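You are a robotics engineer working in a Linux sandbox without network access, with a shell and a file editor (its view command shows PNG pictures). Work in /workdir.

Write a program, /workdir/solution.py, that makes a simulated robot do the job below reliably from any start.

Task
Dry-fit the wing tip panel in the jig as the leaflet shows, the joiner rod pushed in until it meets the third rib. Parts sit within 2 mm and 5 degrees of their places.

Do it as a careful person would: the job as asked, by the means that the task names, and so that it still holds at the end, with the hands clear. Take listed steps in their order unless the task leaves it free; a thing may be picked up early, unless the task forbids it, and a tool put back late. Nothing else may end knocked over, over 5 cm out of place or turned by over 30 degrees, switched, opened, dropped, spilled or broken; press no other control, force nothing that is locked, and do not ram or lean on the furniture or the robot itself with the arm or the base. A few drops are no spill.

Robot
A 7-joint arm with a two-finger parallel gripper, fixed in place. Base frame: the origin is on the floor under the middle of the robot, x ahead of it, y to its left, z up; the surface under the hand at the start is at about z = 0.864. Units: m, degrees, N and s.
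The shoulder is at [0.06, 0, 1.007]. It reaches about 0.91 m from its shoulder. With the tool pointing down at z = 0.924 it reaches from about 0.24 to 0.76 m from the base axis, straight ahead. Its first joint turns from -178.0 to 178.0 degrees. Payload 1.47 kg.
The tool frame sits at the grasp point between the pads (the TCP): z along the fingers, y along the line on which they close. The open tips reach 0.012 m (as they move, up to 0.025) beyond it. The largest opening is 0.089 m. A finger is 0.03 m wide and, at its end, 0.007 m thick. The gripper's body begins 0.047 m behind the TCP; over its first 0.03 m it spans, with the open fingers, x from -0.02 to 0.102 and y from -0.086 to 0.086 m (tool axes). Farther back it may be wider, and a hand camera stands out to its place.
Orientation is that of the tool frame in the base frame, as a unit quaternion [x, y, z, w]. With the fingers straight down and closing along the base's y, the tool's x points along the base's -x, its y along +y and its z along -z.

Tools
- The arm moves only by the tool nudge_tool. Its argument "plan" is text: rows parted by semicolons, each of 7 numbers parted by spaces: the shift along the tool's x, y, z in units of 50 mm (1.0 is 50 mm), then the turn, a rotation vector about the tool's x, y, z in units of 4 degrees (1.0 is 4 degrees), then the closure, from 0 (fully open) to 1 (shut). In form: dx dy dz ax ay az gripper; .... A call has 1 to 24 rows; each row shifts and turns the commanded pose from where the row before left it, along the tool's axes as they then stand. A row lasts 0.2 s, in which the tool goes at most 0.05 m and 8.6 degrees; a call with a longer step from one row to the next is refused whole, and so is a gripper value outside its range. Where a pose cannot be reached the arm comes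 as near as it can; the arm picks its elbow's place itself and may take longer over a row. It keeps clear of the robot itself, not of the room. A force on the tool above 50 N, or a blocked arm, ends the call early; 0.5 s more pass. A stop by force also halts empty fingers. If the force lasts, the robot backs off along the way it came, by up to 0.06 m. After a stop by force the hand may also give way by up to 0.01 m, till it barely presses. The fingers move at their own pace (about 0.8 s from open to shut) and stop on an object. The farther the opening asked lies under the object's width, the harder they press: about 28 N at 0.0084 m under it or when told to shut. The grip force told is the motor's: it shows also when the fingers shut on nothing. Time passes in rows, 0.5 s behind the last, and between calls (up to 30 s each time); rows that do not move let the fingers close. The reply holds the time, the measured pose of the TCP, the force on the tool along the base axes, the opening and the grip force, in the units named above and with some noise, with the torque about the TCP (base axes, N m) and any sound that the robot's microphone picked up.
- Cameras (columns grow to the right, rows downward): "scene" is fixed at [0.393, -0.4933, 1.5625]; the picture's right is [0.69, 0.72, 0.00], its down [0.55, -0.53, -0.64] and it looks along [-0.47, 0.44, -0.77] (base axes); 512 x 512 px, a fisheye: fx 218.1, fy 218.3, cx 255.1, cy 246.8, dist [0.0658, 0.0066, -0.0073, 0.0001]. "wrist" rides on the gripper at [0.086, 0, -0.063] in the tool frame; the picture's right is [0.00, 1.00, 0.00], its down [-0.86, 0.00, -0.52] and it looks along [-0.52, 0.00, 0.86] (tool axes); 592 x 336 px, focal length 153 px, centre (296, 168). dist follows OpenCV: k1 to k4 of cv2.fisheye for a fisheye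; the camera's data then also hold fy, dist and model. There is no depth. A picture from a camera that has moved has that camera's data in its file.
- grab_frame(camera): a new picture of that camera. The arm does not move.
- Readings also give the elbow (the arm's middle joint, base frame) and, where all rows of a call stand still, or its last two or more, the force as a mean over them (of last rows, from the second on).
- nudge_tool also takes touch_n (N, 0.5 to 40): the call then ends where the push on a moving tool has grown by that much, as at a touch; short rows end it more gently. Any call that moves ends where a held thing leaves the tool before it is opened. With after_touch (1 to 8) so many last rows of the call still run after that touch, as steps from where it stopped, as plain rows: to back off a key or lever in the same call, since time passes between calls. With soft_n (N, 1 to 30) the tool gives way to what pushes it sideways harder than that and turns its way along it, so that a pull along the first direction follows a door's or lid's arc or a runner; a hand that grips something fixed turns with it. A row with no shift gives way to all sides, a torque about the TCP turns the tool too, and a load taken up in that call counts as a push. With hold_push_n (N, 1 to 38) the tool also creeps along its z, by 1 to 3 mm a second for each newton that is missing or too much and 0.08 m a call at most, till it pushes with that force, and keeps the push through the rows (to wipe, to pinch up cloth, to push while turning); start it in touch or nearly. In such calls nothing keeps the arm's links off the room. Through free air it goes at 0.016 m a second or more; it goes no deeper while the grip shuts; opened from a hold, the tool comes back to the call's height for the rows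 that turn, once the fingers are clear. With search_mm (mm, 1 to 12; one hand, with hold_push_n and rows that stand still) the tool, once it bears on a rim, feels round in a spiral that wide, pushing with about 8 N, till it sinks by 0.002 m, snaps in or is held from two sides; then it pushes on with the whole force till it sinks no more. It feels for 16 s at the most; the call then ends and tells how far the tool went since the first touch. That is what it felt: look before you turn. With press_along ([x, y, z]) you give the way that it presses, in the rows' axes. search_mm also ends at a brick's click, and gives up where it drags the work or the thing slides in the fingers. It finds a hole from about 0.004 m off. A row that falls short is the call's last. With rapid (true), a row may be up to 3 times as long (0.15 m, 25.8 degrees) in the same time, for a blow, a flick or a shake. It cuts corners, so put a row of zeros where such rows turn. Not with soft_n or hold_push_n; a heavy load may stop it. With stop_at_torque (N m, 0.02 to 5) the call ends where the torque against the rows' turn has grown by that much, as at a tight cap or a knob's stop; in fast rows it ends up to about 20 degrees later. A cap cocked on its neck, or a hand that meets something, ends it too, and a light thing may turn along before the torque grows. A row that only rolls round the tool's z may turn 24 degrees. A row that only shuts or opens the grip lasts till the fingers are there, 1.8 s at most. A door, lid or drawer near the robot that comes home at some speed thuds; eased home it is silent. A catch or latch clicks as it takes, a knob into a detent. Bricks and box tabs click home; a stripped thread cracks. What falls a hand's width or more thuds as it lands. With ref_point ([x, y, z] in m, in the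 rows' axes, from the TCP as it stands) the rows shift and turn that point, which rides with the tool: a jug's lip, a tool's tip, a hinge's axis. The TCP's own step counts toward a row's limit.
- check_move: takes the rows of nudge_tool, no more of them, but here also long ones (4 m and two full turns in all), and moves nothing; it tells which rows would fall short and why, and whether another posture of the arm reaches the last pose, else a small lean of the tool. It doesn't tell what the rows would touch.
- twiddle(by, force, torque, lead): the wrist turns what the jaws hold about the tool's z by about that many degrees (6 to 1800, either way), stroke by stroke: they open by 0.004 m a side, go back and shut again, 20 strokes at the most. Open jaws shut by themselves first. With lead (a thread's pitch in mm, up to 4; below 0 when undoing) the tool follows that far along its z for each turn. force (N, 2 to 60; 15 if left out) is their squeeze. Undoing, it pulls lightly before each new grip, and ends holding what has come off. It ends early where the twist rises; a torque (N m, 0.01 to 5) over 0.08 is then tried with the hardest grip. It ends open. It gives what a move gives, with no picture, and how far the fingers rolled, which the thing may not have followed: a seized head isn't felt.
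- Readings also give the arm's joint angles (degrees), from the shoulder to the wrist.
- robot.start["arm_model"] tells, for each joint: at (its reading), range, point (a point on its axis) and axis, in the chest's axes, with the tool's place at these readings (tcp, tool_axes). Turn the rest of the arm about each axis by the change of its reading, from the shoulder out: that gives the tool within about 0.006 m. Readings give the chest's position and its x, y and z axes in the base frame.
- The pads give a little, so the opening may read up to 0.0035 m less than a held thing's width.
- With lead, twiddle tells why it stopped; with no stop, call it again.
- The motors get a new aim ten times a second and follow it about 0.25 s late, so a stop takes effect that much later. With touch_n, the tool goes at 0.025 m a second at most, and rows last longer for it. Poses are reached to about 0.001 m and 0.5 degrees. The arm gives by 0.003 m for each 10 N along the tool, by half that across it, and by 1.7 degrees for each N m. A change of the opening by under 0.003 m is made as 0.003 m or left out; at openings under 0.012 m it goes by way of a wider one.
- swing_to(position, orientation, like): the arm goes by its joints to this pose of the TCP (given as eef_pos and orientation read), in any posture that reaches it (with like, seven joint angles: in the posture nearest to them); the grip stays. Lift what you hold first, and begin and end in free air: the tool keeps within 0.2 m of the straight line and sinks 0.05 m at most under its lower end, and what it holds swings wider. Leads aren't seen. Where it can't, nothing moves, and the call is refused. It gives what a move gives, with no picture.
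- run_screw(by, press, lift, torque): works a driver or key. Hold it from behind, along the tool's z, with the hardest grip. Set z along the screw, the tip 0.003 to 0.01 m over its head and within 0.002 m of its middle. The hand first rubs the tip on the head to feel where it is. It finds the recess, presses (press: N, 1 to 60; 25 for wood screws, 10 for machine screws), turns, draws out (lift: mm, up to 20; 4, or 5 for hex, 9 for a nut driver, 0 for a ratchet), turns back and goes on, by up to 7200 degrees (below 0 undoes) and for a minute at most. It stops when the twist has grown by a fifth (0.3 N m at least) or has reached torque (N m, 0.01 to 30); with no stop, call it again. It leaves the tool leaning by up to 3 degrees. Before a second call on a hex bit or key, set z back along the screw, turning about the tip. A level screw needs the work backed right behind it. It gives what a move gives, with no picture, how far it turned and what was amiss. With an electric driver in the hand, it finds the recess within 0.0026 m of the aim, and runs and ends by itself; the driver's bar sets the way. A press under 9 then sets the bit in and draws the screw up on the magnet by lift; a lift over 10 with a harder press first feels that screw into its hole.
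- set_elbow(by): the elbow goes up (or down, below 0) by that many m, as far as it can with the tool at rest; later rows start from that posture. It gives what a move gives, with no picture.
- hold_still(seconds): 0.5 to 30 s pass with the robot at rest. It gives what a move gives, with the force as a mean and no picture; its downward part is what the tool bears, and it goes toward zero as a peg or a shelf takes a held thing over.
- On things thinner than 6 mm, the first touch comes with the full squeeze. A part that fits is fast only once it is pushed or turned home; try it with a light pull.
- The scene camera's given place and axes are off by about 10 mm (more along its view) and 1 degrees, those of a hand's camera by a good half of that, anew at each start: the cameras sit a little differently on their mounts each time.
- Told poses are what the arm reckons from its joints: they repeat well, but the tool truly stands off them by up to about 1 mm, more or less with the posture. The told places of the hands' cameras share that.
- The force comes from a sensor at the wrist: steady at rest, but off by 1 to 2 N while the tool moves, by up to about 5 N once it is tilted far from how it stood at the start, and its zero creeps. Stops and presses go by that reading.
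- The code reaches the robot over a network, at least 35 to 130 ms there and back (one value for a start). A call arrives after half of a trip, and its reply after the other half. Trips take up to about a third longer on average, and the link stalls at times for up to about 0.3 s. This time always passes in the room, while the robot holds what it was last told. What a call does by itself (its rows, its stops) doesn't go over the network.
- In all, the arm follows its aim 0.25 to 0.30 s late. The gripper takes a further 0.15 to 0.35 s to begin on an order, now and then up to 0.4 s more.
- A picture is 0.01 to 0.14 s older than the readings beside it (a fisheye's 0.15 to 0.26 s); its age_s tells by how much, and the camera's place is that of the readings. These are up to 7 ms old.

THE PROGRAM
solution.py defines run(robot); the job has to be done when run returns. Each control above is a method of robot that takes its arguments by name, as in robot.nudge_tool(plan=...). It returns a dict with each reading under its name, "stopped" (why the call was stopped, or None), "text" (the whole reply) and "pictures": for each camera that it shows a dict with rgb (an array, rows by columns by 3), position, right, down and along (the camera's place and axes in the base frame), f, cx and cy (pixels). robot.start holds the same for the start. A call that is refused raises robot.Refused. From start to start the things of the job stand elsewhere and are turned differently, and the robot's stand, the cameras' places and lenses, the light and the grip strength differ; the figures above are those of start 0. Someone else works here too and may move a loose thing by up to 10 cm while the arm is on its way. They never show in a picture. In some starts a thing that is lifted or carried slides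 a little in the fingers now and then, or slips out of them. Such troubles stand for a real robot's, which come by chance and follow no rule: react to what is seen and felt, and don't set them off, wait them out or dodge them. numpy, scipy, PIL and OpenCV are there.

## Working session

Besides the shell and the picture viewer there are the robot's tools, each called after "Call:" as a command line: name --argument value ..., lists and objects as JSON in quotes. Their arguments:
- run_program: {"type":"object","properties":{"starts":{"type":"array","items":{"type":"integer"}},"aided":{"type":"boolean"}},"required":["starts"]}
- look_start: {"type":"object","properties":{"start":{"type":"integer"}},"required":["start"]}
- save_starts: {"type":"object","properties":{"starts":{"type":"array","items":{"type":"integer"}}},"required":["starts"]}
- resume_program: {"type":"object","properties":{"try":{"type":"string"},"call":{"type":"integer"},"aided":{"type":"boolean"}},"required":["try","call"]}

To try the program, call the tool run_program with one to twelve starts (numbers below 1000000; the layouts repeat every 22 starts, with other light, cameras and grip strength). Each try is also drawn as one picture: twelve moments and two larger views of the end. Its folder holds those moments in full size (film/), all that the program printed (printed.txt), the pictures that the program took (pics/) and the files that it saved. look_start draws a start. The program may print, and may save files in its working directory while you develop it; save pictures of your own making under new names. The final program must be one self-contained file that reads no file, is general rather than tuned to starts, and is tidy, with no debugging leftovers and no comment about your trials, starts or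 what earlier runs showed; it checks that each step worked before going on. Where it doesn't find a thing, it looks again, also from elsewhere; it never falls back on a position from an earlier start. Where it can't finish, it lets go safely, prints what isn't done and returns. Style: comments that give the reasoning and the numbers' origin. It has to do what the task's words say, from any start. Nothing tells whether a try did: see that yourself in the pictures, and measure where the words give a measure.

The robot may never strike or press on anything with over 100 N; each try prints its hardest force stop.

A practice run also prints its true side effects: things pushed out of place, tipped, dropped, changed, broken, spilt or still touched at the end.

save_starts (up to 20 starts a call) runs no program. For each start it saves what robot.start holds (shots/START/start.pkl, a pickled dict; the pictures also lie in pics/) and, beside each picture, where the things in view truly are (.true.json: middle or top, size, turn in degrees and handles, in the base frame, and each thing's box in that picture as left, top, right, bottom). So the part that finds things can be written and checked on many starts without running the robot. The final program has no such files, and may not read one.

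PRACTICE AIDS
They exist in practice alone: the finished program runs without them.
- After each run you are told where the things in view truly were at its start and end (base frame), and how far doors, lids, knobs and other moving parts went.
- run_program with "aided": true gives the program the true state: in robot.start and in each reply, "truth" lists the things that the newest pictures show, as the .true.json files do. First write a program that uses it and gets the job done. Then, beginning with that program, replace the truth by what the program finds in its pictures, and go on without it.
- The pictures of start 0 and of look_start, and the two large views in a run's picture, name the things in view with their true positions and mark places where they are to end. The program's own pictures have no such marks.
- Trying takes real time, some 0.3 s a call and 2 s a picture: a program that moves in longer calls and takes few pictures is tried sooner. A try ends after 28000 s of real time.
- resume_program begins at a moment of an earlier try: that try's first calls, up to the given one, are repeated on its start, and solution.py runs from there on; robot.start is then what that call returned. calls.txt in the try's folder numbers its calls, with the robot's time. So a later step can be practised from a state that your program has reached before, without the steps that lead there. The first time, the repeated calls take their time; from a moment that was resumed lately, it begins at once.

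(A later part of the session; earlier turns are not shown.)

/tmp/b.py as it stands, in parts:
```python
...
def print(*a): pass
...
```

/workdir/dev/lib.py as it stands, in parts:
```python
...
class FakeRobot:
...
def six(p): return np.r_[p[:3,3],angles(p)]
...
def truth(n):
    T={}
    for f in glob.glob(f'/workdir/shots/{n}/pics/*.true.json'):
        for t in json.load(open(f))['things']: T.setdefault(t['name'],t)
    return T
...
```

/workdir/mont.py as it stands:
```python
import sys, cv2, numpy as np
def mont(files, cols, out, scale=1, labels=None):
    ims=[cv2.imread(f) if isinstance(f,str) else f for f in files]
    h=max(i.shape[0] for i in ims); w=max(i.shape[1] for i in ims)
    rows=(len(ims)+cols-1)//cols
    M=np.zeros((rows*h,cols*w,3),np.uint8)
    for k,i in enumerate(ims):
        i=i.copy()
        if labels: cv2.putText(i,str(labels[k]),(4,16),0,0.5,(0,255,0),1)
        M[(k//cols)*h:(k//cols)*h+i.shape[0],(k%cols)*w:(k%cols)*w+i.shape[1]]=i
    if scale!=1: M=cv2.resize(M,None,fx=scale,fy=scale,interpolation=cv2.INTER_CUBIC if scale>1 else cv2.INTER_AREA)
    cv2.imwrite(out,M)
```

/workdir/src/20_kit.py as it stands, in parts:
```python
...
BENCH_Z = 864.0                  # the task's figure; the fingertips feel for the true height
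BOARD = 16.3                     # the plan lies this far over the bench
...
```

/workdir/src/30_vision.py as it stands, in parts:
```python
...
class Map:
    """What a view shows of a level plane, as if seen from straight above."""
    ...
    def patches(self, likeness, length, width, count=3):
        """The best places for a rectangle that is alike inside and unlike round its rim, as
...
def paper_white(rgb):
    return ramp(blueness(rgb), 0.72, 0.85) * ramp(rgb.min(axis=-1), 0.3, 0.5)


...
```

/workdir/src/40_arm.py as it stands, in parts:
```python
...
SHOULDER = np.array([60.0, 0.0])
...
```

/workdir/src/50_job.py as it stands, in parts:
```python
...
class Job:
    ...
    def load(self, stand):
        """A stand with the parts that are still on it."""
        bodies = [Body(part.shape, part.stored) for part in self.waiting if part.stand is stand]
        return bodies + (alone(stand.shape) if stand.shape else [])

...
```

```bash
cd /workdir && cp -r src old/src_057 && cp solution.py old/final_057.py && cat runs/057_start216/calls.txt && cat runs/057_start216/printed.txt && ls runs/057_start216 runs/057_start216/pics
```

```text
1 3.4 s swing_to
2 3.5 s grab_frame
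3 11.4 s swing_to
4 11.5 s grab_frame
5 14.8 s swing_to
6 14.9 s grab_frame
7 22.6 s nudge_tool
8 24.4 s nudge_tool
9 25.2 s swing_to
Not done: the arm did not get through (stopped in row 3: the force on the tool passed its limit at 57 N (the readings are from after the stop); the commanded pose is now the measured one). Not fitted: main spar, trailing edge, rib 1 of the holder, rib 2 of the holder, rib 3 of the holder, rib 4 of the holder, rib 5 of the holder, rib 6 of the holder, tip block, leading edge dowel, top spar, joiner rod.
runs/057_start216:
calls.txt
film
film.png
pics
printed.txt
solution.py

runs/057_start216/pics:
000_scene.json
000_scene.png
000_wrist.json
000_wrist.png
002_wrist.json
002_wrist.png
005_wrist.json
005_wrist.png
007_wrist.json
007_wrist.png
```

```bash
cd /workdir && cat src/40_arm.py src/50_job.py
```

```text
# ---------------------------------------------------------------- moving

SHOULDER = np.array([60.0, 0.0])
FULL_OPENING = 88.8


def bearing(pose):
    """The direction from the shoulder to a pose."""
    x, y = pose[:2, 3] - SHOULDER
    return np.degrees(np.arctan2(y, x))


def wrist_turn(pose):
    """The hand's heading against the arm's; the last joint follows it, and ends at 175 degrees."""
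    return wrap(angles(pose)[0] - bearing(pose))


def unwound(hand):
    """The same grip, turned the way round that leaves the wrist most room."""
    return min((hand, hand @ frame(yaw=180)), key=lambda hand: abs(wrist_turn(hand)))


def spare_reach(pose):
    """What is left of the arm's length. By the arm model, the wrist lies 272 mm behind the fingertips
    and 76 mm nearer the shoulder, and upper arm and forearm make 649 mm."""
    up = pose[:3, 2]
    out = pose[:3, 3] + 272 * up - [*SHOULDER, 1007]
    across = out - (out @ up) * up
    return 649 - norm(out - 76 * across / norm(across))


def leaning(pose, swivel=None, least=0):
    """The pose, tilted back as far as it takes to reach it: about the y axis of the swivel frame,
    or else about the fingertips and straight toward the robot."""
    swivel = frame(*pose[:3, 3], bearing(pose)) if swivel is None else swivel
    for lean in range(least, 36):
        tilted = swivel @ frame(pitch=-lean) @ inv(swivel) @ pose
        if spare_reach(tilted) > 12:
            break
    return tilted


def above(pose, height):
    return frame(z=height) @ pose


class Arm:
    """Moves the hand frame. Rows count from the commanded pose, so that is kept as the aim."""

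    def __init__(self, robot):
        self.robot = robot
        self.closure = 0.0
        self.hold(None)
        self.note(robot.start)
        self.aim = self.pose
        self.camera = Camera(robot.start["pictures"]["wrist"], self.pose)

    def note(self, reply):
        tool = np.eye(4)
        tool[:3, :3] = Rotation.from_quat(reply["orientation"]).as_matrix()
        tool[:3, 3] = 1000 * np.array(reply["eef_pos"])
        self.pose = tool @ inv(TOOL)
        self.opening = 1000 * reply["grip_width"]
        self.force = np.array(reply["contact_force"], float)  #D
        self.reply = reply

    def fits(self, width):
        """Whether the fingers have shut on that width. The pads give by up to 0.6 mm, and ribs differ by as much."""
        return self.closure == 1 and abs(self.opening - width) < 1.5

    def hold(self, part, held=None):
        """From now on the fingers are watched. Held is the part's pose in the hand."""
        self.part, self.held, self.width = part, held, self.opening if part else None

    def check_hold(self):
        if self.part and not self.fits(self.width):
            # A part that has only turned between the pads stops them again; empty fingers run shut.
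            part, held = self.part, self.held
            self.hold(None)
            self.grip(0)
            if self.fits(0):
                raise Dropped(part, self.pose @ held)
            self.hold(part, held)

    def look(self):
        picture = self.robot.grab_frame(camera="wrist")["pictures"]["wrist"]
        return View(self.camera, picture, self.pose, self.opening)

    def way_to(self, goal, stride):
        """Poses along the straight line. The wrist turns the way round that avoids its stop, and the
        lean is carried over apart from that turn, so that it keeps pointing at the robot."""
        start, end = (np.r_[pose[:3, 3], untwist(pose @ inv(level(pose)))[3:], angles(pose)[0]]
                      for pose in (self.aim, goal))
        end[6] = start[6] + wrap(bearing(goal) - bearing(self.aim)) + wrist_turn(goal) - wrist_turn(self.aim)
        count = int(max(norm(end[:3] - start[:3]) / stride, norm(end[3:] - start[3:]) / 8)) + 1
        return [twist(step[:6]) @ frame(yaw=step[6]) for step in np.linspace(start, end, count + 1)[1:]]

    def plan(self, poses):
        rows = []
        for before, after in zip([self.aim, *poses], poses):
            row = untwist(inv(before @ TOOL) @ after @ TOOL) / [50, 50, 50, 4, 4, 4]
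            rows.append(" ".join(f"{value:.5f}" for value in (*row, self.closure)))
        return "; ".join(rows)

    def follow(self, poses, **options):
        """Runs through the poses, one row each. Tells why the robot stopped early, if it did."""
        for first in range(0, len(poses), 24):
            some = poses[first:first + 24]
            self.note(self.robot.nudge_tool(plan=self.plan(some), **options))
            if self.reply["stopped"]:
                # After a stop the commanded pose lies on the rows' line, as far along as the hand got.
                line = (between(*row, share) for row in zip([self.aim, *some], some)
                        for share in np.linspace(-0.5, 1, 25))
                self.aim = min(line, key=lambda pose: norm(untwist(inv(pose) @ self.pose)))
                break
            self.aim = some[-1]
        self.check_hold()
        return self.reply["stopped"]

    def go(self, goal, stride=40):
        """A move through free air. What it misses by tells how far the aim had drifted."""
        for _ in range(2):
            stopped = self.follow(self.way_to(goal, stride))
            miss = untwist(inv(goal) @ self.pose)
            if not stopped and norm(miss[:3]) < 2.5 and norm(miss[3:]) < 1.5:
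                return
            if stopped and "force" in stopped:
                break
            self.square_up()
        raise Trouble(f"the arm did not get through ({stopped or 'out of reach'})")

    def swing(self, goal, like=None):
        """A move by the joints, as a rule into the posture with the elbow up and the wrist unwound."""
        tool = goal @ TOOL
        like = like or [bearing(goal), 10, 0, 90, 0, 80, -wrist_turn(goal)]
        self.note(self.robot.swing_to(position=(tool[:3, 3] / 1000).tolist(), like=[float(angle) for angle in like],
                                      orientation=Rotation.from_matrix(tool[:3, :3]).as_quat().tolist()))
        self.aim = self.pose if self.reply["stopped"] else goal
        self.check_hold()

    def square_up(self):
        """Each touch leaves doubt about the commanded pose. A swing on the spot, where allowed, sets it anew."""
        with suppress(self.robot.Refused):
            self.swing(self.pose, self.reply["joint angles"])

    def lift_elbow(self):
        """The elbow drifts aside from move to move, which changes the arm's small errors and at last jams it.
        Where the upper arm has turned right over, only a swing well clear of the bench brings it back."""
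        drift = abs(self.reply["joint angles"][2])
        if 20 < drift < 90:
            self.note(self.robot.set_elbow(by=0.2))
            print('   elbow', drift, self.reply["joint angles"][2], norm(untwist(inv(self.aim) @ self.pose)))  #D
        elif drift >= 90 and not self.part:
            aim = self.aim
            self.rise(aim[2, 3] + 100)
            with suppress(self.robot.Refused):
                self.swing(self.aim)
            self.go(aim)
            print('   elbow flipped', drift, self.reply["joint angles"][2])  #D

    def rise(self, z, stride=40):
        if self.aim[2, 3] < z - 0.5:
            self.go(leaning(above(self.aim, z - self.aim[2, 3])), stride)

    def travel(self, goal, clear):
        """Up to a clear height, across and down; the way up is saved if the hand is over the goal already."""
        if norm((goal - self.aim)[:2, 3]) > 12 or norm(untwist(inv(goal) @ self.aim)[3:]) > 5:
            self.rise(clear)
        self.go(leaning(above(goal, max(min(clear, self.aim[2, 3]) - goal[2, 3], 0))))
        self.lift_elbow()
        if self.aim[2, 3] > goal[2, 3] + 0.5 and self.feel(goal, 6, 20):
            raise Trouble("the hand met something on its way down")

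    def feel(self, goal, force, stride=5):
        """Moves till the push has grown by that force; tells whether it met something."""
        return bool(self.follow(self.way_to(goal, stride), touch_n=force))

    def touch(self, goal, force, stride=3):
        """As feel, for a measurement: noise may stop the hand in the air, but hardly twice in one place."""
        for _ in range(8):
            before = self.pose
            if not self.feel(goal, force, stride):
                return False
            if norm((self.pose - before)[:3, 3]) < 1:
                return True
        return False

    def set_opening(self, opening):
        self.closure = float(np.clip(1 - opening / FULL_OPENING, 0, 1))

    def grip(self, opening):
        """Works the fingers with the arm at rest."""
        self.set_opening(opening)
        self.follow([self.aim] * 3)


# ---------------------------------------------------------------- the job

class Job:
    def __init__(self, robot):
        self.arm = Arm(robot)
        self.first_view = View(self.arm.camera, robot.start["pictures"]["wrist"], self.arm.pose, self.arm.opening)
        self.jig = None
        self.bench = BENCH_Z
        self.white = None                # the plan's colour in this camera
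        self.stands = {}                 # the stands' poses as last seen, by name
        self.waiting = list(PARTS)       # parts that are still on their stands
        self.fitted = []                 # bodies in the jig's frame

    @property
    def clear(self):
        """The height at which the hand crosses the bench. A stick gets room to tip by 30 degrees if it slips."""
        part = self.arm.part
        return self.bench + CLEAR + (50 if part and part.stand is STICKS else 0)

    def jig_candidates(self):
        """White patches of the plan's size, from where the arm starts and then from all round."""
        arm, view = self.arm, self.first_view
        for turn in (0, 0, 50, -100, 150, -200):
            if view is None:
                arm.swing(frame(*SHOULDER, BENCH_Z + 300, bearing(self.first_view.hand) + turn) @ frame(400))
                view = arm.look()
            plane = Map(view, [*SHOULDER, BENCH_Z + BOARD], 900)
            for contrast, pose in plane.patches(paper_white(plane.rgb), 330, 190, count=2):
                if contrast > 0.35 and norm(pose[:2, 3] - SHOULDER) < 750:
                    yield pose
            view = None

    def find_jig(self):
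        arm = self.arm
        for rough in self.jig_candidates():
            arm.swing(frame(*rough[:2, 3], rough[2, 3] + 200, bearing(rough)) @ frame(-50))
            view = arm.look()
            plane = Map(view, rough[:3, 3], 330)
            rough = plane.patches(paper_white(plane.rgb), 330, 190)[0][1]
            # The blocks on the plan tell the root end from the tip.
            seen = max((self.spot_jig(view, rough @ frame(yaw=yaw), 3) for yaw in (0, 180)), key=lambda f: f.support)
            if seen.support > 0.55:
                return view, seen.pose
        raise Trouble("the jig is nowhere to be seen")

    def spot_jig(self, view, rough, turn):
        """Till it is measured, the camera may stand up to 15 mm off its told place, so the search is wide."""
        pose, _ = comb([view], rough, alone(JIG), (24, 24, 15, 0, 0, turn), (2, 2, 3, 1, 1, 1.5))
        return fit([view], pose, alone(JIG), (5, 5, 5, 1, 1, 1), reaches=(3, 2, 1.5, 1.25))

    def survey(self):
        """Finds the jig, feels its height and measures the camera on it."""
        arm = self.arm
        view, rough = self.find_jig()
        views, seen = [view], [rough]
        rough = level(rough, BENCH_Z + BOARD)
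        arm.set_opening(0)
        # Turning the hand shows where the camera stands, and moving it along the jig which way it faces.
        for spot in ((0, -10, 70, 0), (-90, -20, 70, 90), (0, -10, 70, 180), (110, -20, 70, 90), (50, 0, 25, 90)):
            arm.go(leaning(rough @ frame(*spot)))
            view = arm.look()
            found = self.spot_jig(view, seen[-1], 1)
            print('   jig', six(inv(seen[-1]) @ found.pose), found.support)  #D
            if found.support > 0.5:
                views.append(view)
                seen.append(found.pose)
        if len(views) < 5:
            raise Trouble("the jig was lost from sight")
        if not arm.touch(rough @ frame(50, 0, -12, 90), 1.5):
            raise Trouble("the fingertips did not meet the plan")
        height = arm.pose[2, 3] + tip_height(arm.opening)
        self.jig = level(calibrate(arm.camera, views, seen, height))
        print('   survey', six(self.jig), untwist(inv(arm.camera.told) @ arm.camera.mount))  #D
        self.bench = height - BOARD
        self.white = np.median(Map(views[0], self.jig[:3, 3], 60).rgb, axis=(0, 1))
        arm.rise(height + 60)
        arm.square_up()

    # ------------------------------------------------------------ finding the parts

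    def load(self, stand):
        """A stand with the parts that are still on it."""
        bodies = [Body(part.shape, part.stored) for part in self.waiting if part.stand is stand]
        return bodies + (alone(stand.shape) if stand.shape else [])

    def spot(self, view, stand):
        """The two fits by which a view seems most to show that stand, the better first."""
        plane = Map(view, [*view.eye[:2, 3], self.bench + stand.height], 350)
        likeness = (stand_blue if stand.shape else balsa_pale)(plane.rgb / self.white)
        known = [(self.jig, (330, 190))] + [(self.stands[other.name], other.extent) for other in STANDS
                                            if other is not stand and other.name in self.stands]
        for pose, extent in known:
            likeness[plane.within(pose, extent)] = 0
        found = []
        for contrast, patch in plane.patches(likeness, *stand.patch):
            for yaw in stand.yaws if contrast > 0.12 else ():
                rough = level(patch, self.bench) @ frame(yaw=yaw)
                pose, _ = comb([view], rough, self.load(stand), (36, 30, 0, 0, 0, 12), 2)
                seen = fit([view], pose, self.load(stand), (4, 4, 0.3, 0.1, 0.1, 3), reaches=(3, 2, 1.5, 1.25))
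                # The block's outline is plain enough to fit the sticks too, so it has to be pale all over as well.
                colours = likeness[plane.within(seen.pose @ frame(yaw=yaw), stand.patch) & plane.shown]
                if stand.shape or colours.sum() > 0.5 * len(colours):
                    found.append(seen)
        print('   spotted', stand.name, np.round(sorted(seen.support for seen in found), 2))  #D
        return sorted(found, key=lambda seen: -seen.support)[:2]

    def sightings(self, stand):
        """Where a stand may be: where it was seen last, then what shows clearly from places round the jig,
        and at last what showed only faintly. A true sighting has 0.7 or more of its edges, a false one seldom 0.65."""
        arm, faint = self.arm, []
        spots = [self.jig @ frame(x, y) for x, y in
                 ((0, -190), (270, -90), (-270, -130), (-330, -20), (250, 40), (-150, -220), (150, -220), (-430, -130))]
        if stand.name in self.stands:
            yield self.stands[stand.name]
            spots.insert(0, self.stands.pop(stand.name))
        for spot in spots:
            arm.set_opening(FULL_OPENING)
            arm.travel(leaning(frame(*spot[:2, 3], self.bench + 170, bearing(spot)) @ frame(-50)), self.clear)
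            for seen in self.spot(arm.look(), stand):
                if seen.support > 0.68:
                    yield seen.pose
                elif seen.support > 0.5:
                    faint.append(seen)
        yield from [seen.pose for seen in sorted(faint, key=lambda seen: -seen.support)[:5]]

    def grip_on(self, part, pose):
        """The hand's pose on a part. What cannot be taken in the usual way is taken otherwise, to be set down again:
        a rod that has slid along in its rest between the forks, and a tip block that lies awkwardly low down."""
        if part is JOINER_ROD:
            pose = max((pose, pose @ frame(yaw=180)), key=lambda pose: spare_reach(pose @ part.grip))
            slid = (inv(pose) @ self.stands.get(JOINER.name, pose))[0, 3] < -1.5
            return leaning(pose @ frame(55 if slid else 0) @ part.grip)
        grip = pose @ part.grip
        if part is BLOCK and (spare_reach(grip) < 12 or abs(wrist_turn(grip)) > 150):
            grip = unwound(pose @ frame(0, -10, 14, 90))
        return leaning(grip)

    def which_way(self, rough):
        """Seen along its length the block looks much the same from either end, so it is looked at from the side."""
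        arm = self.arm
        arm.set_opening(0)
        arm.travel(leaning(unwound(above(rough, CLEAR))), self.clear)
        view, block = arm.look(), alone(TIP_BLOCK)
        ways = (comb([view], way, block, (9, 12, 0, 0, 0, 4), 1.5)[0] for way in (rough, rough @ frame(0, -7, 0, 180)))
        return max((fit([view], way, block, (3, 3, 1, 0.2, 0.2, 2)) for way in ways), key=lambda seen: seen.support)

    def visit(self, part):
        """Brings the hand over a part's place on its stand. Gives the view from there and the stand's pose in it."""
        arm, load = self.arm, self.load(part.stand)
        for rough in self.sightings(part.stand):
            known = rough is self.stands.get(part.stand.name)
            if part is BLOCK:
                seen = self.which_way(rough)
                print('   flips', seen.support)  #D
                if seen.support < 0.55:
                    continue
                rough = level(seen.pose, rough[2, 3])
            arm.set_opening(part.width + part.play)
            arm.travel(leaning(above(self.grip_on(part, rough @ part.stored), 45)), self.clear)
            view = arm.look()
            # The search spans more than the 28 mm from slot to slot, by which the holder is easily mistaken.
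            pose, _ = comb([view], rough, load, (36, 8, 0, 0, 0, 3), 1)
            stand = fit([view], pose, load, (3, 3, 1, 0.2, 0.2, 1))
            print(part.name, 'stand', six(inv(rough) @ stand.pose), stand.support)  #D
            # An emptied stand has few clear edges, so fewer will do if they lie where they were before.
            if stand.support > (0.42 if known and norm(untwist(inv(rough) @ stand.pose)) < 4 else 0.6):
                self.stands[part.stand.name] = level(stand.pose, rough[2, 3])
                return view, stand.pose
        raise Trouble(f"the {part.stand.name} is nowhere to be seen")

    def in_place(self, views, part, stand):
        """A part as it lies in its place on a stand. It has little play there, except along its length."""
        core = core_of(part.shape)
        body = [Body(part.shape, inv(core))]
        others = placed(stand, [body for body in self.load(part.stand) if body.pose is not part.stored])
        pose, _ = comb(views, stand @ part.stored @ core, body, (10, 1, 0, 0, 0, 0), 0.5, others)
        seen = fit(views, pose, body, (1, 1, 0.3, 0.2, 0.3, 0.5), others)
        print('   part', six(inv(stand @ part.stored @ core) @ seen.pose), seen.support)  #D
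        return Fit(level(seen.pose @ inv(core)), seen.support)

    def sort_ribs(self):
        """The ribs in the order of their stations: the two bored ones, which are dark, come first."""
        view, holder = self.visit(HELD_RIBS[1])
        # Green over red on a rib's back is 0.7 for the dark plywood and 0.8 for balsa, in light or shade.
        back = np.linspace([0, 30, 19], [0, 60, 10.2], 20)
        pixels = np.array([view.pixels(carry(holder @ rib.stored, back)) for rib in HELD_RIBS])
        colours = np.median(sample(view.image, pixels), axis=1) / self.white
        order = np.argsort([green / red for red, green, _ in colours])
        return [HELD_RIBS[slot] for slot in (*sorted(order[:2]), *sorted(order[2:]))]

    # ------------------------------------------------------------ taking and letting go

    def close_on(self, grip, opening, beyond=0):
        """Comes down to a grip with the fingers that far apart, and shuts them unless something is in the way."""
        arm = self.arm
        arm.set_opening(opening)
        arm.travel(leaning(above(grip, 28)), self.clear)
        if not arm.feel(above(grip, -beyond), 3) or arm.pose[2, 3] < grip[2, 3] + 2 + beyond:
            arm.grip(0)
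        print('   grip', arm.opening, arm.force, six(inv(grip) @ arm.pose))  #D

    def lift(self, part, held):
        arm = self.arm
        arm.hold(part, held)
        arm.go(leaning(above(arm.aim, 25)), 8)
        arm.rise(self.clear)

    def take(self, part, pose):
        """Takes a part that lies at that pose and lifts it clear. Tells whether the fingers got it."""
        arm = self.arm
        grip = self.grip_on(part, pose)
        if part is JOINER_ROD and (inv(pose) @ grip)[0, 3] > 0:
            pose = pose @ frame(yaw=180)
        self.close_on(grip, part.width + part.play)
        if not arm.fits(part.width):
            self.release(part.width + part.play)
            return False
        # The jaws centre the part and square it; its place along and between them stays as it lay.
        hold = inv(pose) @ arm.pose
        square = frame(yaw=90 * round(angles(hold)[0] / 90))
        hold = inv(square) @ hold
        self.waiting = [other for other in self.waiting if other is not part]
        self.lift(part, inv(square @ frame(hold[0, 3], 0, hold[2, 3], pitch=angles(hold)[1])))
        return True

    def pick(self, part):
        """Fetches a part from its stand. If it is not seen there, or the fingers miss it, it is searched for."""
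        for attempt in range(4):
            try:
                view, stand = self.visit(part)
            except Trouble:
                if part is BLOCK:
                    raise
                # The stand may not have been recognised because the part is gone from it.
                self.waiting = [other for other in self.waiting if other is not part]
                view, stand = self.visit(part)
            seen = self.in_place([view], part, stand)
            there = seen.support > 0.28 and attempt % 2 == 0
            if self.take(part, seen.pose if there else self.recover(part, seen.pose)):
                return
        raise Trouble(f"the fingers did not get hold of the {part.name}")

    def release(self, opening):
        self.arm.hold(None)
        self.arm.grip(opening)
        self.withdraw()

    def withdraw(self):
        arm = self.arm
        arm.follow(arm.way_to(above(arm.aim, 25), 10))
        arm.square_up()
        arm.rise(self.clear)
```

View /workdir/runs/057_start216/film.png

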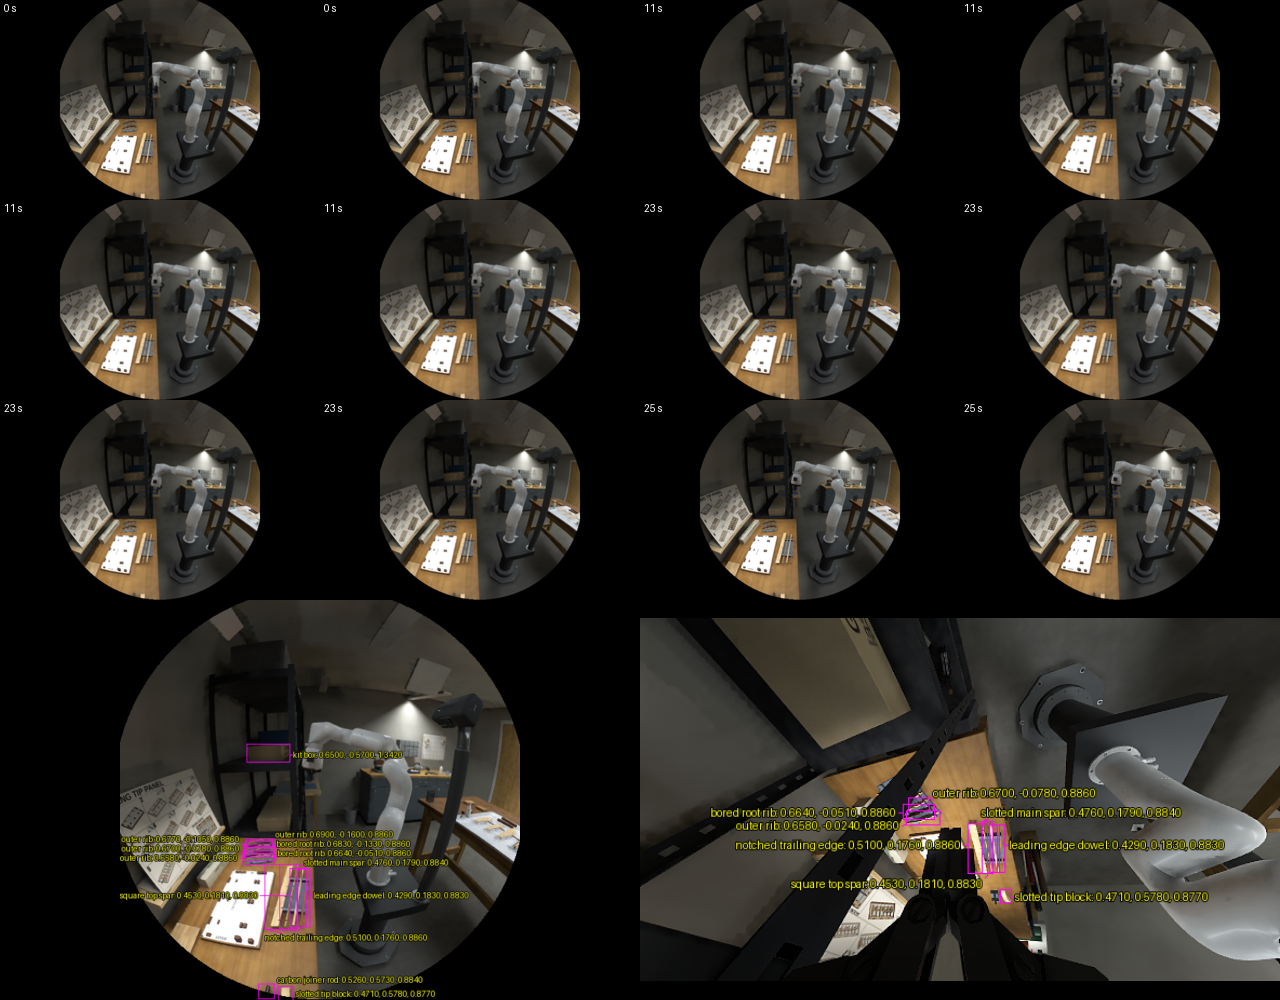

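```bash
cd /workdir && cat src/70_run.py && sed -n '/def let_go/,/^$/p' src/60_fit.py; for f in runs/057_start216/pics/*wrist.json; do echo $f; cat $f | tr -d ' \n' | cut -c1-400; echo; done; ls runs/057_start216/film
```

```text
def is_home(proud):
    """Seated parts read from 1.7 mm low to 0.3 mm high, and what rides on something reads 3 mm or more."""
    return -3.5 < min(proud) and max(proud) < 1.5


# A step of the leaflet: the part, its place in the jig, how it is put in, and the marks at which it is pressed.
# A mark is a point on the part's top and the ways to rub it there.
Step = namedtuple("Step", "part place put marks")


def both_ends(y, z, *moves):
    return [((x, y, z), moves) for x in (-100, 100)]


def leaflet(job):
    """The steps in their order. Which rib goes where is told when their turn comes."""
    yield Step(MAIN_SPAR, frame(0, SPAR_Y), Job.put_spar, both_ends(-39.5, 17.4, 2 * ALONG))
    yield Step(EDGE, frame(0, 72.2), Job.put_edge, both_ends(75, 3.7, 2.5 * ACROSS, 2.5 * ALONG))
    for rib, x in zip(job.sort_ribs(), STATIONS):
        yield Step(rib, frame(x, RIB_Y), Job.put_rib,
                   [((x, 45, 11.7), [1.5 * ALONG, 2.5 * ALONG, 4 * ALONG]), ((x, -28, 26.9), [ACROSS])])
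    yield Step(BLOCK, frame(137.3, RIB_Y), Job.put_block,
               [((145, -28, 26.9), [2 * ALONG, 2 * ROUND, 2 * ACROSS]), ((145, 45, 11.7), [1.5 * ALONG])])
    yield Step(NOSE, frame(-10.5, -74, 13.5), Job.put_stick, both_ends(-78, 15.6, 2 * ACROSS, 2 * ALONG))
    yield Step(CAP, frame(-10.5, SPAR_Y, 21), Job.put_stick, both_ends(-40, 26.6, 2 * ACROSS, 2 * ALONG))
    yield Step(JOINER_ROD, frame(STATIONS[2] - 1.5 - 65, *BORE), Job.put_rod, [])


def run(robot):
    job, done = Job(robot), []
    try:
        job.survey()
        for step in leaflet(job):
            job.install(step, done)
            done.append(step)
        job.stand_back()
        print("The panel is dry-fitted, with the joiner rod against the third rib.")
    except (Trouble, robot.Refused) as trouble:
        left = [part.name for part in PARTS if not any(step.part is part for step in done)]
        print(f"Not done: {trouble}. Not fitted: {', '.join(left) or 'nothing'}.")
        try:
            job.let_go()
        except (Trouble, robot.Refused) as trouble:
            print(f"The hand could not be brought clear: {trouble}.")
    def let_go(self):
        """Ends safely: what the hand holds goes back onto its stand, or else is set down where it is."""
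        arm = self.arm
        try:
            self.withdraw()
            if arm.part:
                self.stow()
        except (Trouble, Dropped, arm.robot.Refused):
            self.set_aside()
runs/057_start216/pics/000_wrist.json
{"position":[0.3046,-0.25,1.2633],"right":[0.0007,1.0,0.0005],"down":[0.8561,-0.0009,0.5169],"along":[0.5169,0.0001,-0.8561],"f":153.0,"cx":296.0,"cy":168.0,"age_s":0.124}

runs/057_start216/pics/002_wrist.json
{"position":[0.3549,-0.2545,1.2576],"right":[-0.3797,0.9251,0.0007],"down":[0.7933,0.3252,0.5147],"along":[0.4759,0.196,-0.8574],"f":153.0,"cx":296.0,"cy":168.0,"age_s":0.101}

runs/057_start216/pics/005_wrist.json
{"position":[0.3664,-0.3529,1.2503],"right":[-0.9661,0.2561,-0.034],"down":[0.1895,0.7922,0.58],"along":[0.1755,0.5539,-0.8139],"f":153.0,"cx":296.0,"cy":168.0,"age_s":0.102}

runs/057_start216/pics/007_wrist.json
{"position":[0.3734,-0.3622,1.2512],"right":[-0.9786,0.1801,-0.0997],"down":[0.0915,0.8145,0.573],"along":[0.1844,0.5516,-0.8135],"f":153.0,"cx":296.0,"cy":168.0,"age_s":0.132}

00_0s.png
01_0s.png
02_11s.png
03_11s.png
04_11s.png
05_11s.png
06_23s.png
07_23s.png
08_23s.png
09_23s.png
10_25s.png
11_25s.png
```

Call:
save_starts --starts '[216]'

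```text
shots/216: start.pkl, pics/000_scene.true.json, pics/000_wrist.true.json
```

View /workdir/runs/057_start216/pics/000_wrist.png

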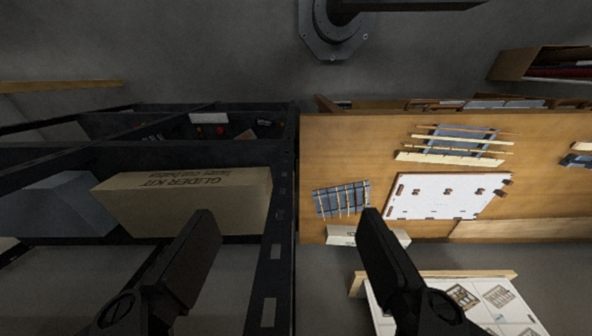

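```bash
cd /workdir && cat dev/lib.py && ls shots | tr '\n' ' ' && sed -n '/^class Map/,/^def /p' src/30_vision.py
```

```text
# offline access to the program's parts
import sys, glob, pickle, json, time
sys.path.insert(0,'/workdir')
from mont import mont
exec(compile(''.join(open(_f).read() for _f in sorted(glob.glob('/workdir/src/[1-7]*.py'))),'src','exec'))
np.set_printoptions(precision=2,suppress=True,linewidth=170)
def old(run,k,cam=None):
    d=pickle.load(open(glob.glob(f'/workdir/runs/{run}*/*_{k:02d}.pkl')[0],'rb'))
    T=np.eye(4); T[:3,:3]=d['R']; T[:3,3]=d['eef']*1000; hand=T@inv(TOOL)
    if cam is None: cam=Camera(d,hand)
    return View(cam,d,hand,d['w']*1000)
class FakeRobot:
    def __init__(s,n): s.start=pickle.load(open(f'/workdir/shots/{n}/start.pkl','rb'))
def paint(view,groups=(),scale=2,gamma=.7,others=()):
    im=cv2.resize(view.image[...,::-1],None,fx=scale,fy=scale,interpolation=cv2.INTER_CUBIC); im=(255*np.clip(im,0,1)**gamma).astype(np.uint8)
    cols=[(0,255,0),(255,0,255),(255,255,0),(0,0,255),(0,255,255)]
    for k,(pose,parts) in enumerate(groups):
        p,n=view.outline(pose,parts,others,1.5)
        for q in (view.pixels(carry(pose,p))+.5)*scale-.5: im[int(round(q[1])),int(round(q[0]))]=cols[k%5]
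    return im
def six(p): return np.r_[p[:3,3],angles(p)]
def runlog(run,start):
    d=glob.glob(f'/workdir/runs/{run:03d}_start{start}')[0]; L=pickle.load(open(d+'/log.pkl','rb')); L['dir']=d
    L['files']=sorted(f for f in glob.glob(d+'/pics/*_wrist.png') if not f.endswith('000_wrist.png')); return L
def getview(L,k,cam=None):
    e=L['views'][k]; f=L['files'][k]; pic=json.load(open(f[:-3]+'json')); pic['rgb']=cv2.imread(f)[...,::-1].copy()
    if cam is None:
        cam=Camera(pic,e['hand']); cam.told,cam.mount,cam.focal,cam.centre=e['told'],e['mount'],e['focal'],e['centre']
    return View(cam,pic,e['hand'],e['opening'])
def dimfit(items,par,build,prior=1.0,sigma=(1,1,1,.3,.3,.3),reaches=(2,1.5,1.25,1.25),others=()):
    """items: list of [view,pose]; build(par)->parts. Fits the dims and each view's pose."""
    keys=list(par); p0=np.array([par[k] for k in keys],float); x=p0.copy(); G=[it[1] for it in items]
    def E(x):
        out=[]
        for part in build(dict(zip(keys,x))): out.append(carry(part.pose,np.vstack([q.edges[:,:2] for q in part.shape])))
        return np.vstack(out)
    pr=np.array([prior.get(k,1.0) if isinstance(prior,dict) else prior for k in keys])
    for reach in reaches:
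        parts=build(dict(zip(keys,x))); E0=E(x); dE=np.stack([(E(x+.01*e)-E0)/.01 for e in np.eye(len(x))],-1)
        n=len(x); N=n+6*len(items); H=np.zeros((N,N)); b=np.zeros(N); res=[]
        for i,it in enumerate(items):
            v=it[0]; it[1]=fit([v],it[1],parts,sigma,others,reaches=(reach,)).pose; pose=it[1]
            P,nr=v.outline(pose,parts,others)
            d=E0[:,1]-E0[:,0]; t=np.clip(np.einsum('nej,ej->ne',P[:,None]-E0[None,:,0],d)/((d*d).sum(1)+1e-9),0,1)
            k=norm(E0[None,:,0]+t[...,None]*d-P[:,None],axis=2).argmin(1); t=t[np.arange(len(P)),k][:,None,None]
            px,J6=slopes(lambda s:v.pixels(carry(pose@twist(s),P)),6); J6=np.einsum('ni,nij->nj',nr,J6)
            Jd=np.einsum('nj,njk->nk',J6[:,:3],(1-t)*dE[k,0]+t*dE[k,1]); o,w=v.nearest_edges(px,nr,reach); res.append(o[w>.3])
            w=w/(1+(o/(reach/3))**2)/.4**2; J=np.c_[Jd,J6]; ix=np.r_[:n,n+6*i:n+6*i+6]
            H[np.ix_(ix,ix)]+=J.T@(w[:,None]*J); b[ix]+=J.T@(w*o)
            h=1/np.array(sigma)**2; H[ix[n:],ix[n:]]+=h; b[ix[n:]]-=h*untwist(inv(G[i])@pose)
        H[range(n),range(n)]+=1/pr**2; b[:n]-=(x-p0)/pr**2; s=np.linalg.solve(H,b); x+=s[:n]
        for i,it in enumerate(items): it[1]=it[1]@twist(s[n+6*i:n+6*i+6])
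    print('mad',1.48*np.median(np.abs(np.concatenate(res))))
    r=dict(zip(keys,x)); print({k:round(float(v),2) for k,v in r.items()}); return r
def survey3():
    V=[old('006',0)]; cam=V[0].camera; V+=[old('006',k,cam) for k in range(1,61)]
    J=frame(267,523,880,-45); seen=[fit([v],comb(v,J,alone(JIG),(9,9,6,0,0,0),(1.5,1.5,2,1,1,1))[0],alone(JIG),[5,5,5,1,1,1],reaches=(3,2,1.5,1.25)).pose for v in V[:30]]
    J=calibrate(cam,V[:30],seen,880.3); print(six(J),untwist(inv(cam.told)@cam.mount)); return V,J
def views3():
    m,J=pickle.load(open('/workdir/dev/cal3.pkl','rb')); V=[old('006',0)]; cam=V[0].camera; cam.mount=m
    return V+[old('006',k,cam) for k in range(1,61)],J
def crop(v,im,pose,w=130,h=70,scale=4):
    c=v.pixels(pose[:3,3][None])[0]; x=int(np.clip(c[0]-w/2,0,592-w))*scale; y=int(np.clip(c[1]-h/2,0,336-h))*scale; return im[y:y+h*scale,x:x+w*scale]
def truth(n):
    T={}
    for f in glob.glob(f'/workdir/shots/{n}/pics/*.true.json'):
        for t in json.load(open(f))['things']: T.setdefault(t['name'],t)
    return T
def handof(c):
    T=np.eye(4); T[:3,:3]=Rotation.from_quat(c['orientation']).as_matrix(); T[:3,3]=1000*np.array(c['eef_pos']); return T@inv(TOOL)
def after(L,t): return [k for k,e in enumerate(L['views']) if L['calls'][e['call']-1]['t']>t]
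def save(ims,cols=2,name='a'):
    ims=list(ims); h,w=ims[0].shape[:2]; ims=[cv2.resize(i,(w,h)) for i in ims]+[np.zeros_like(ims[0])]*(-len(ims)%cols)
    cv2.imwrite(f'/workdir/v/{name}.png',np.vstack([np.hstack(ims[i:i+cols]) for i in range(0,len(ims),cols)]))
def unaided(run,start):
    """Views of a try without log, with the camera measured as the program does it."""
    import os
    d=f'/workdir/runs/{run:03d}_start{start}'; st=pickle.load(open(f'/workdir/shots/{start}/start.pkl','rb')); cam=Camera(st['pictures']['wrist'],handof(st))
    fs=sorted(glob.glob(d+'/pics/*_wrist.png'),key=lambda f:int(f.split('/')[-1].split('_')[0]))[1:]; V=[]
    for f in fs:
        pic=json.load(open(f[:-3]+'json')); pic['rgb']=cv2.imread(f)[...,::-1].copy(); V.append(View(cam,pic,Camera.told_pose(pic)@inv(cam.told),6))
    if not os.path.exists(d+'/cal.pkl'):
        rough=V[1].hand@frame(0,10,-70); seen=[]
        for v in V[:6]: seen.append(Job.spot_jig(None,v,seen[-1] if seen else rough,3).pose)
        J=level(calibrate(cam,V[:6],seen,880.3)); pickle.dump((cam.mount,J),open(d+'/cal.pkl','wb'))
    cam.mount,J=pickle.load(open(d+'/cal.pkl','rb')); white=np.median(Map(V[0],J[:3,3],60).rgb,axis=(0,1))
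    return V,J,white
0 1 10 11 12 13 14 15 16 17 18 19 2 20 200 201 202 203 204 205 206 207 208 209 21 210 216 22 23 24 25 26 27 28 29 3 30 31 32 33 34 35 36 37 38 39 4 5 6 7 8 9 class Map:
    """What a view shows of a level plane, as if seen from straight above."""
    CELL = 2.5

    def __init__(self, view, middle, radius):
        self.middle = np.array(middle, float)
        ticks = np.arange(-int(radius / self.CELL), int(radius / self.CELL) + 1) * self.CELL
        self.points = self.middle + np.stack(np.meshgrid(ticks, ticks, [0.0]), axis=-1)[:, :, 0]
        self.shown = view.shows(self.points.reshape(-1, 3)).reshape(len(ticks), -1)
        self.rgb = sample(cv2.GaussianBlur(view.image, (0, 0), 0.5), view.pixels(self.points))

    def within(self, pose, size):
        """Which cells lie in a rectangle of that size round the pose."""
        return np.all(np.abs(carry(inv(pose), self.points)[..., :2]) < np.divide(size, 2), axis=-1)

    def patches(self, likeness, length, width, count=3):
        """The best places for a rectangle that is alike inside and unlike round its rim, as
        (contrast, pose), with the pose's x along the length."""
        likeness = (likeness * self.shown).astype(np.float32)
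        size, hub = likeness.shape, (len(likeness) // 2,) * 2
        inner = np.array([int(length / self.CELL) | 1, int(width / self.CELL) | 1])
        outer = inner + 10
        best, heading = np.full(size, -1.0), np.zeros(size)
        for yaw in range(0, 180, 3):
            turn = cv2.getRotationMatrix2D(hub, yaw, 1)
            turned = cv2.warpAffine(likeness, turn, size)
            inside, around = (cv2.boxFilter(turned, -1, cells.tolist(), normalize=False, borderType=cv2.BORDER_CONSTANT)
                              for cells in (inner, outer))
            contrast = inside / inner.prod() - (around - inside) / (outer.prod() - inner.prod())
            contrast = cv2.warpAffine(contrast, turn, size, flags=cv2.INTER_LINEAR | cv2.WARP_INVERSE_MAP)
            heading[contrast > best] = yaw
            best = np.maximum(best, contrast)
        found = []
        for _ in range(count):
            cell = np.unravel_index(best.argmax(), size)
            found.append((best[cell], frame(*self.points[cell], heading[cell])))
            best[norm(self.points - self.points[cell], axis=2) < 0.6 * length] = -1
        return found


def blueness(rgb):
```

```bash
cd /workdir && cat > dev/t216.py <<'E'
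from lib import *
import os
for n in [216,18]:
    r=FakeRobot(n); job=Job(r); v=job.first_view
    print(n,r.start['eef_pos'],r.start['joint angles'],r.start['elbow'])
    plane=Map(v,[*SHOULDER,BENCH_Z+BOARD],900)
    for c,p in plane.patches(paper_white(plane.rgb),330,190,count=3): print(c,six(p),norm(p[:2,3]-SHOULDER))
    for k,t in truth(n).items(): print('  ',k,{a:b for a,b in t.items() if a in('middle','top','size','turn')})
E
cd dev && python3 t216.py; cd ..; for n in $(seq 0 21); do python3 -c "
import pickle;s=pickle.load(open('shots/$n/start.pkl','rb'));print($n,s['eef_pos'],s['orientation'],s['joint angles'])"; done
```

```text
216 [0.3892, -0.2506, 1.2014] [-38.4, -6.8, 1.0, 85.4, 0.1, 101.4, 142.7] [0.074, -0.0099, 1.3038]
0.810324868424867 [655.  232.5 880.3  90.    0.    0. ] 638.8123746453257
0.24548716957919964 [765.  -70.  880.3  15.    0.    0. ] 708.4666541200087
0.17473633325049892 [655.  432.5 880.3  90.    0.    0. ] 735.5822523688292
   slotted main spar {'size': [0.295, 0.003, 0.018]}
   notched trailing edge {'size': [0.295, 0.026, 0.008]}
   bored root rib {'size': [0.003, 0.15, 0.027]}
   outer rib {'size': [0.003, 0.15, 0.027]}
   slotted tip block {'size': [0.02, 0.143, 0.027]}
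   leading edge dowel {'size': [0.273, 0.006, 0.006]}
   square top spar {'size': [0.273, 0.006, 0.006]}
   carbon joiner rod {'size': [0.13, 0.01, 0.01]}
   kit box {'size': [0.46, 0.2, 0.085]}
18 [0.3821, 0.2623, 1.1368] [41.5, -10.6, -2.1, 100.4, -0.4, 90.3, -140.5] [0.0589, -0.0032, 1.305]
0.8175700453065496 [665.  222.5 880.3  90.    0.    0. ] 644.6171344294223
0.2688800034114665 [815.   92.5 880.3 162.    0.    0. ] 760.6452852677127
0.176282351195562 [667.5 422.5 880.3  90.    0.    0. ] 739.9746617283595
   slotted main spar {'size': [0.295, 0.003, 0.018]}
   notched trailing edge {'size': [0.295, 0.026, 0.008]}
   bored root rib {'size': [0.003, 0.15, 0.027]}
   outer rib {'size': [0.003, 0.15, 0.027]}
   slotted tip block {'size': [0.02, 0.143, 0.027]}
   leading edge dowel {'size': [0.273, 0.006, 0.006]}
   square top spar {'size': [0.273, 0.006, 0.006]}
   carbon joiner rod {'size': [0.13, 0.01, 0.01]}
   stick rest {'size': [0.16, 0.104, 0.018]}
   joiner rest {'size': [0.09, 0.036, 0.018]}
0 [0.4297, 0.2395, 1.199] [-0.001, 1.0, 0.0, 0.0] [32.4, -1.6, 0.5, 80.1, 0.0, 101.5, -147.1]
1 [0.3166, 0.0455, 1.2239] [0.001, 1.0, 0.001, 0.0] [73.6, -43.0, -28.7, 100.9, -21.4, 116.7, -138.1]
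2 [0.2282, 0.4123, 1.1553] [0.0, 1.0, 0.0, 0.0] [67.1, -3.9, 0.7, 90.3, 0.0, 93.6, -112.3]
3 [0.413, 0.3007, 1.1586] [-0.001, 1.0, -0.001, 0.003] [40.1, -0.1, 0.4, 85.4, -0.3, 94.5, -139.6]
4 [0.1036, 0.3679, 1.13] [0.0, 1.0, 0.0, 0.0] [82.9, -19.6, 0.3, 109.8, 0.1, 89.7, -96.9]
5 [0.4267, 0.0495, 1.1385] [0.0, 1.0, 0.002, 0.001] [82.9, -38.4, -48.5, 106.4, -28.1, 99.8, -143.9]
6 [0.1214, 0.4292, 1.1582] [0.0, 1.0, 0.001, 0.0] [81.4, -6.2, 0.4, 92.2, 0.0, 93.9, -98.2]
7 [0.083, 0.5228, 1.1159] [0.001, 1.0, 0.0, 0.0] [86.1, 10.5, 1.6, 79.6, -0.3, 90.0, -92.3]
8 [-0.0024, 0.3666, 1.1937] [0.0, 1.0, -0.001, 0.0] [99.4, -15.4, 0.2, 95.2, 0.1, 100.3, -80.4]
9 [0.3653, -0.0119, 1.1389] [-0.001, 1.0, 0.002, -0.001] [-80.1, -53.1, 39.5, 114.2, 32.5, 108.6, 137.6]
10 [0.2207, 0.443, 1.1178] [0.0, 1.0, 0.0, 0.0] [69.5, -0.5, 0.6, 92.7, 0.0, 87.8, -110.0]
11 [0.3859, 0.0652, 1.1343] [-0.002, 1.0, -0.001, 0.0] [69.5, -37.6, -37.1, 113.4, -21.9, 97.6, -144.6]
12 [0.0928, 0.3801, 1.211] [0.0, 1.0, 0.0, 0.0] [83.2, -12.1, 1.5, 89.0, 0.3, 103.1, -95.3]
13 [0.1669, 0.3543, 1.2204] [-0.001, 1.0, 0.001, 0.001] [72.9, -13.5, 0.3, 88.6, 0.0, 104.8, -106.9]
14 [0.4044, 0.2246, 1.1882] [0.0, 1.0, 0.0, 0.0] [40.0, -8.4, -6.0, 89.3, -0.9, 99.1, -146.1]
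15 [0.3892, 0.2505, 1.1949] [0.0, 1.0, 0.0, 0.0] [36.9, -7.4, 0.3, 87.1, 0.1, 100.3, -142.8]
16 [-0.009, 0.4383, 1.1149] [0.0, 1.0, 0.0, 0.0] [97.9, -6.1, 0.9, 99.3, 0.1, 86.7, -81.1]
17 [0.1622, 0.4245, 1.1699] [0.0, 1.0, 0.0, 0.0] [75.2, -4.7, 1.1, 88.6, 0.1, 96.1, -103.6]
18 [0.3821, 0.2623, 1.1368] [0.0, 1.0, 0.0, 0.0] [41.5, -10.6, -2.1, 100.4, -0.4, 90.3, -140.5]
19 [0.3485, 0.3046, 1.1247] [0.0, 1.0, 0.0, 0.001] [45.0, -10.4, 1.4, 102.2, 0.2, 88.2, -133.7]
20 [0.3832, 0.0809, 1.2117] [0.0, 1.0, 0.0, 0.0] [82.9, -33.9, -40.2, 95.3, -22.6, 110.4, -140.4]
21 [0.187, 0.4027, 1.1366] [0.002, 1.0, 0.0, 0.0] [71.2, -9.3, 1.1, 99.1, 0.2, 90.2, -107.5]
```

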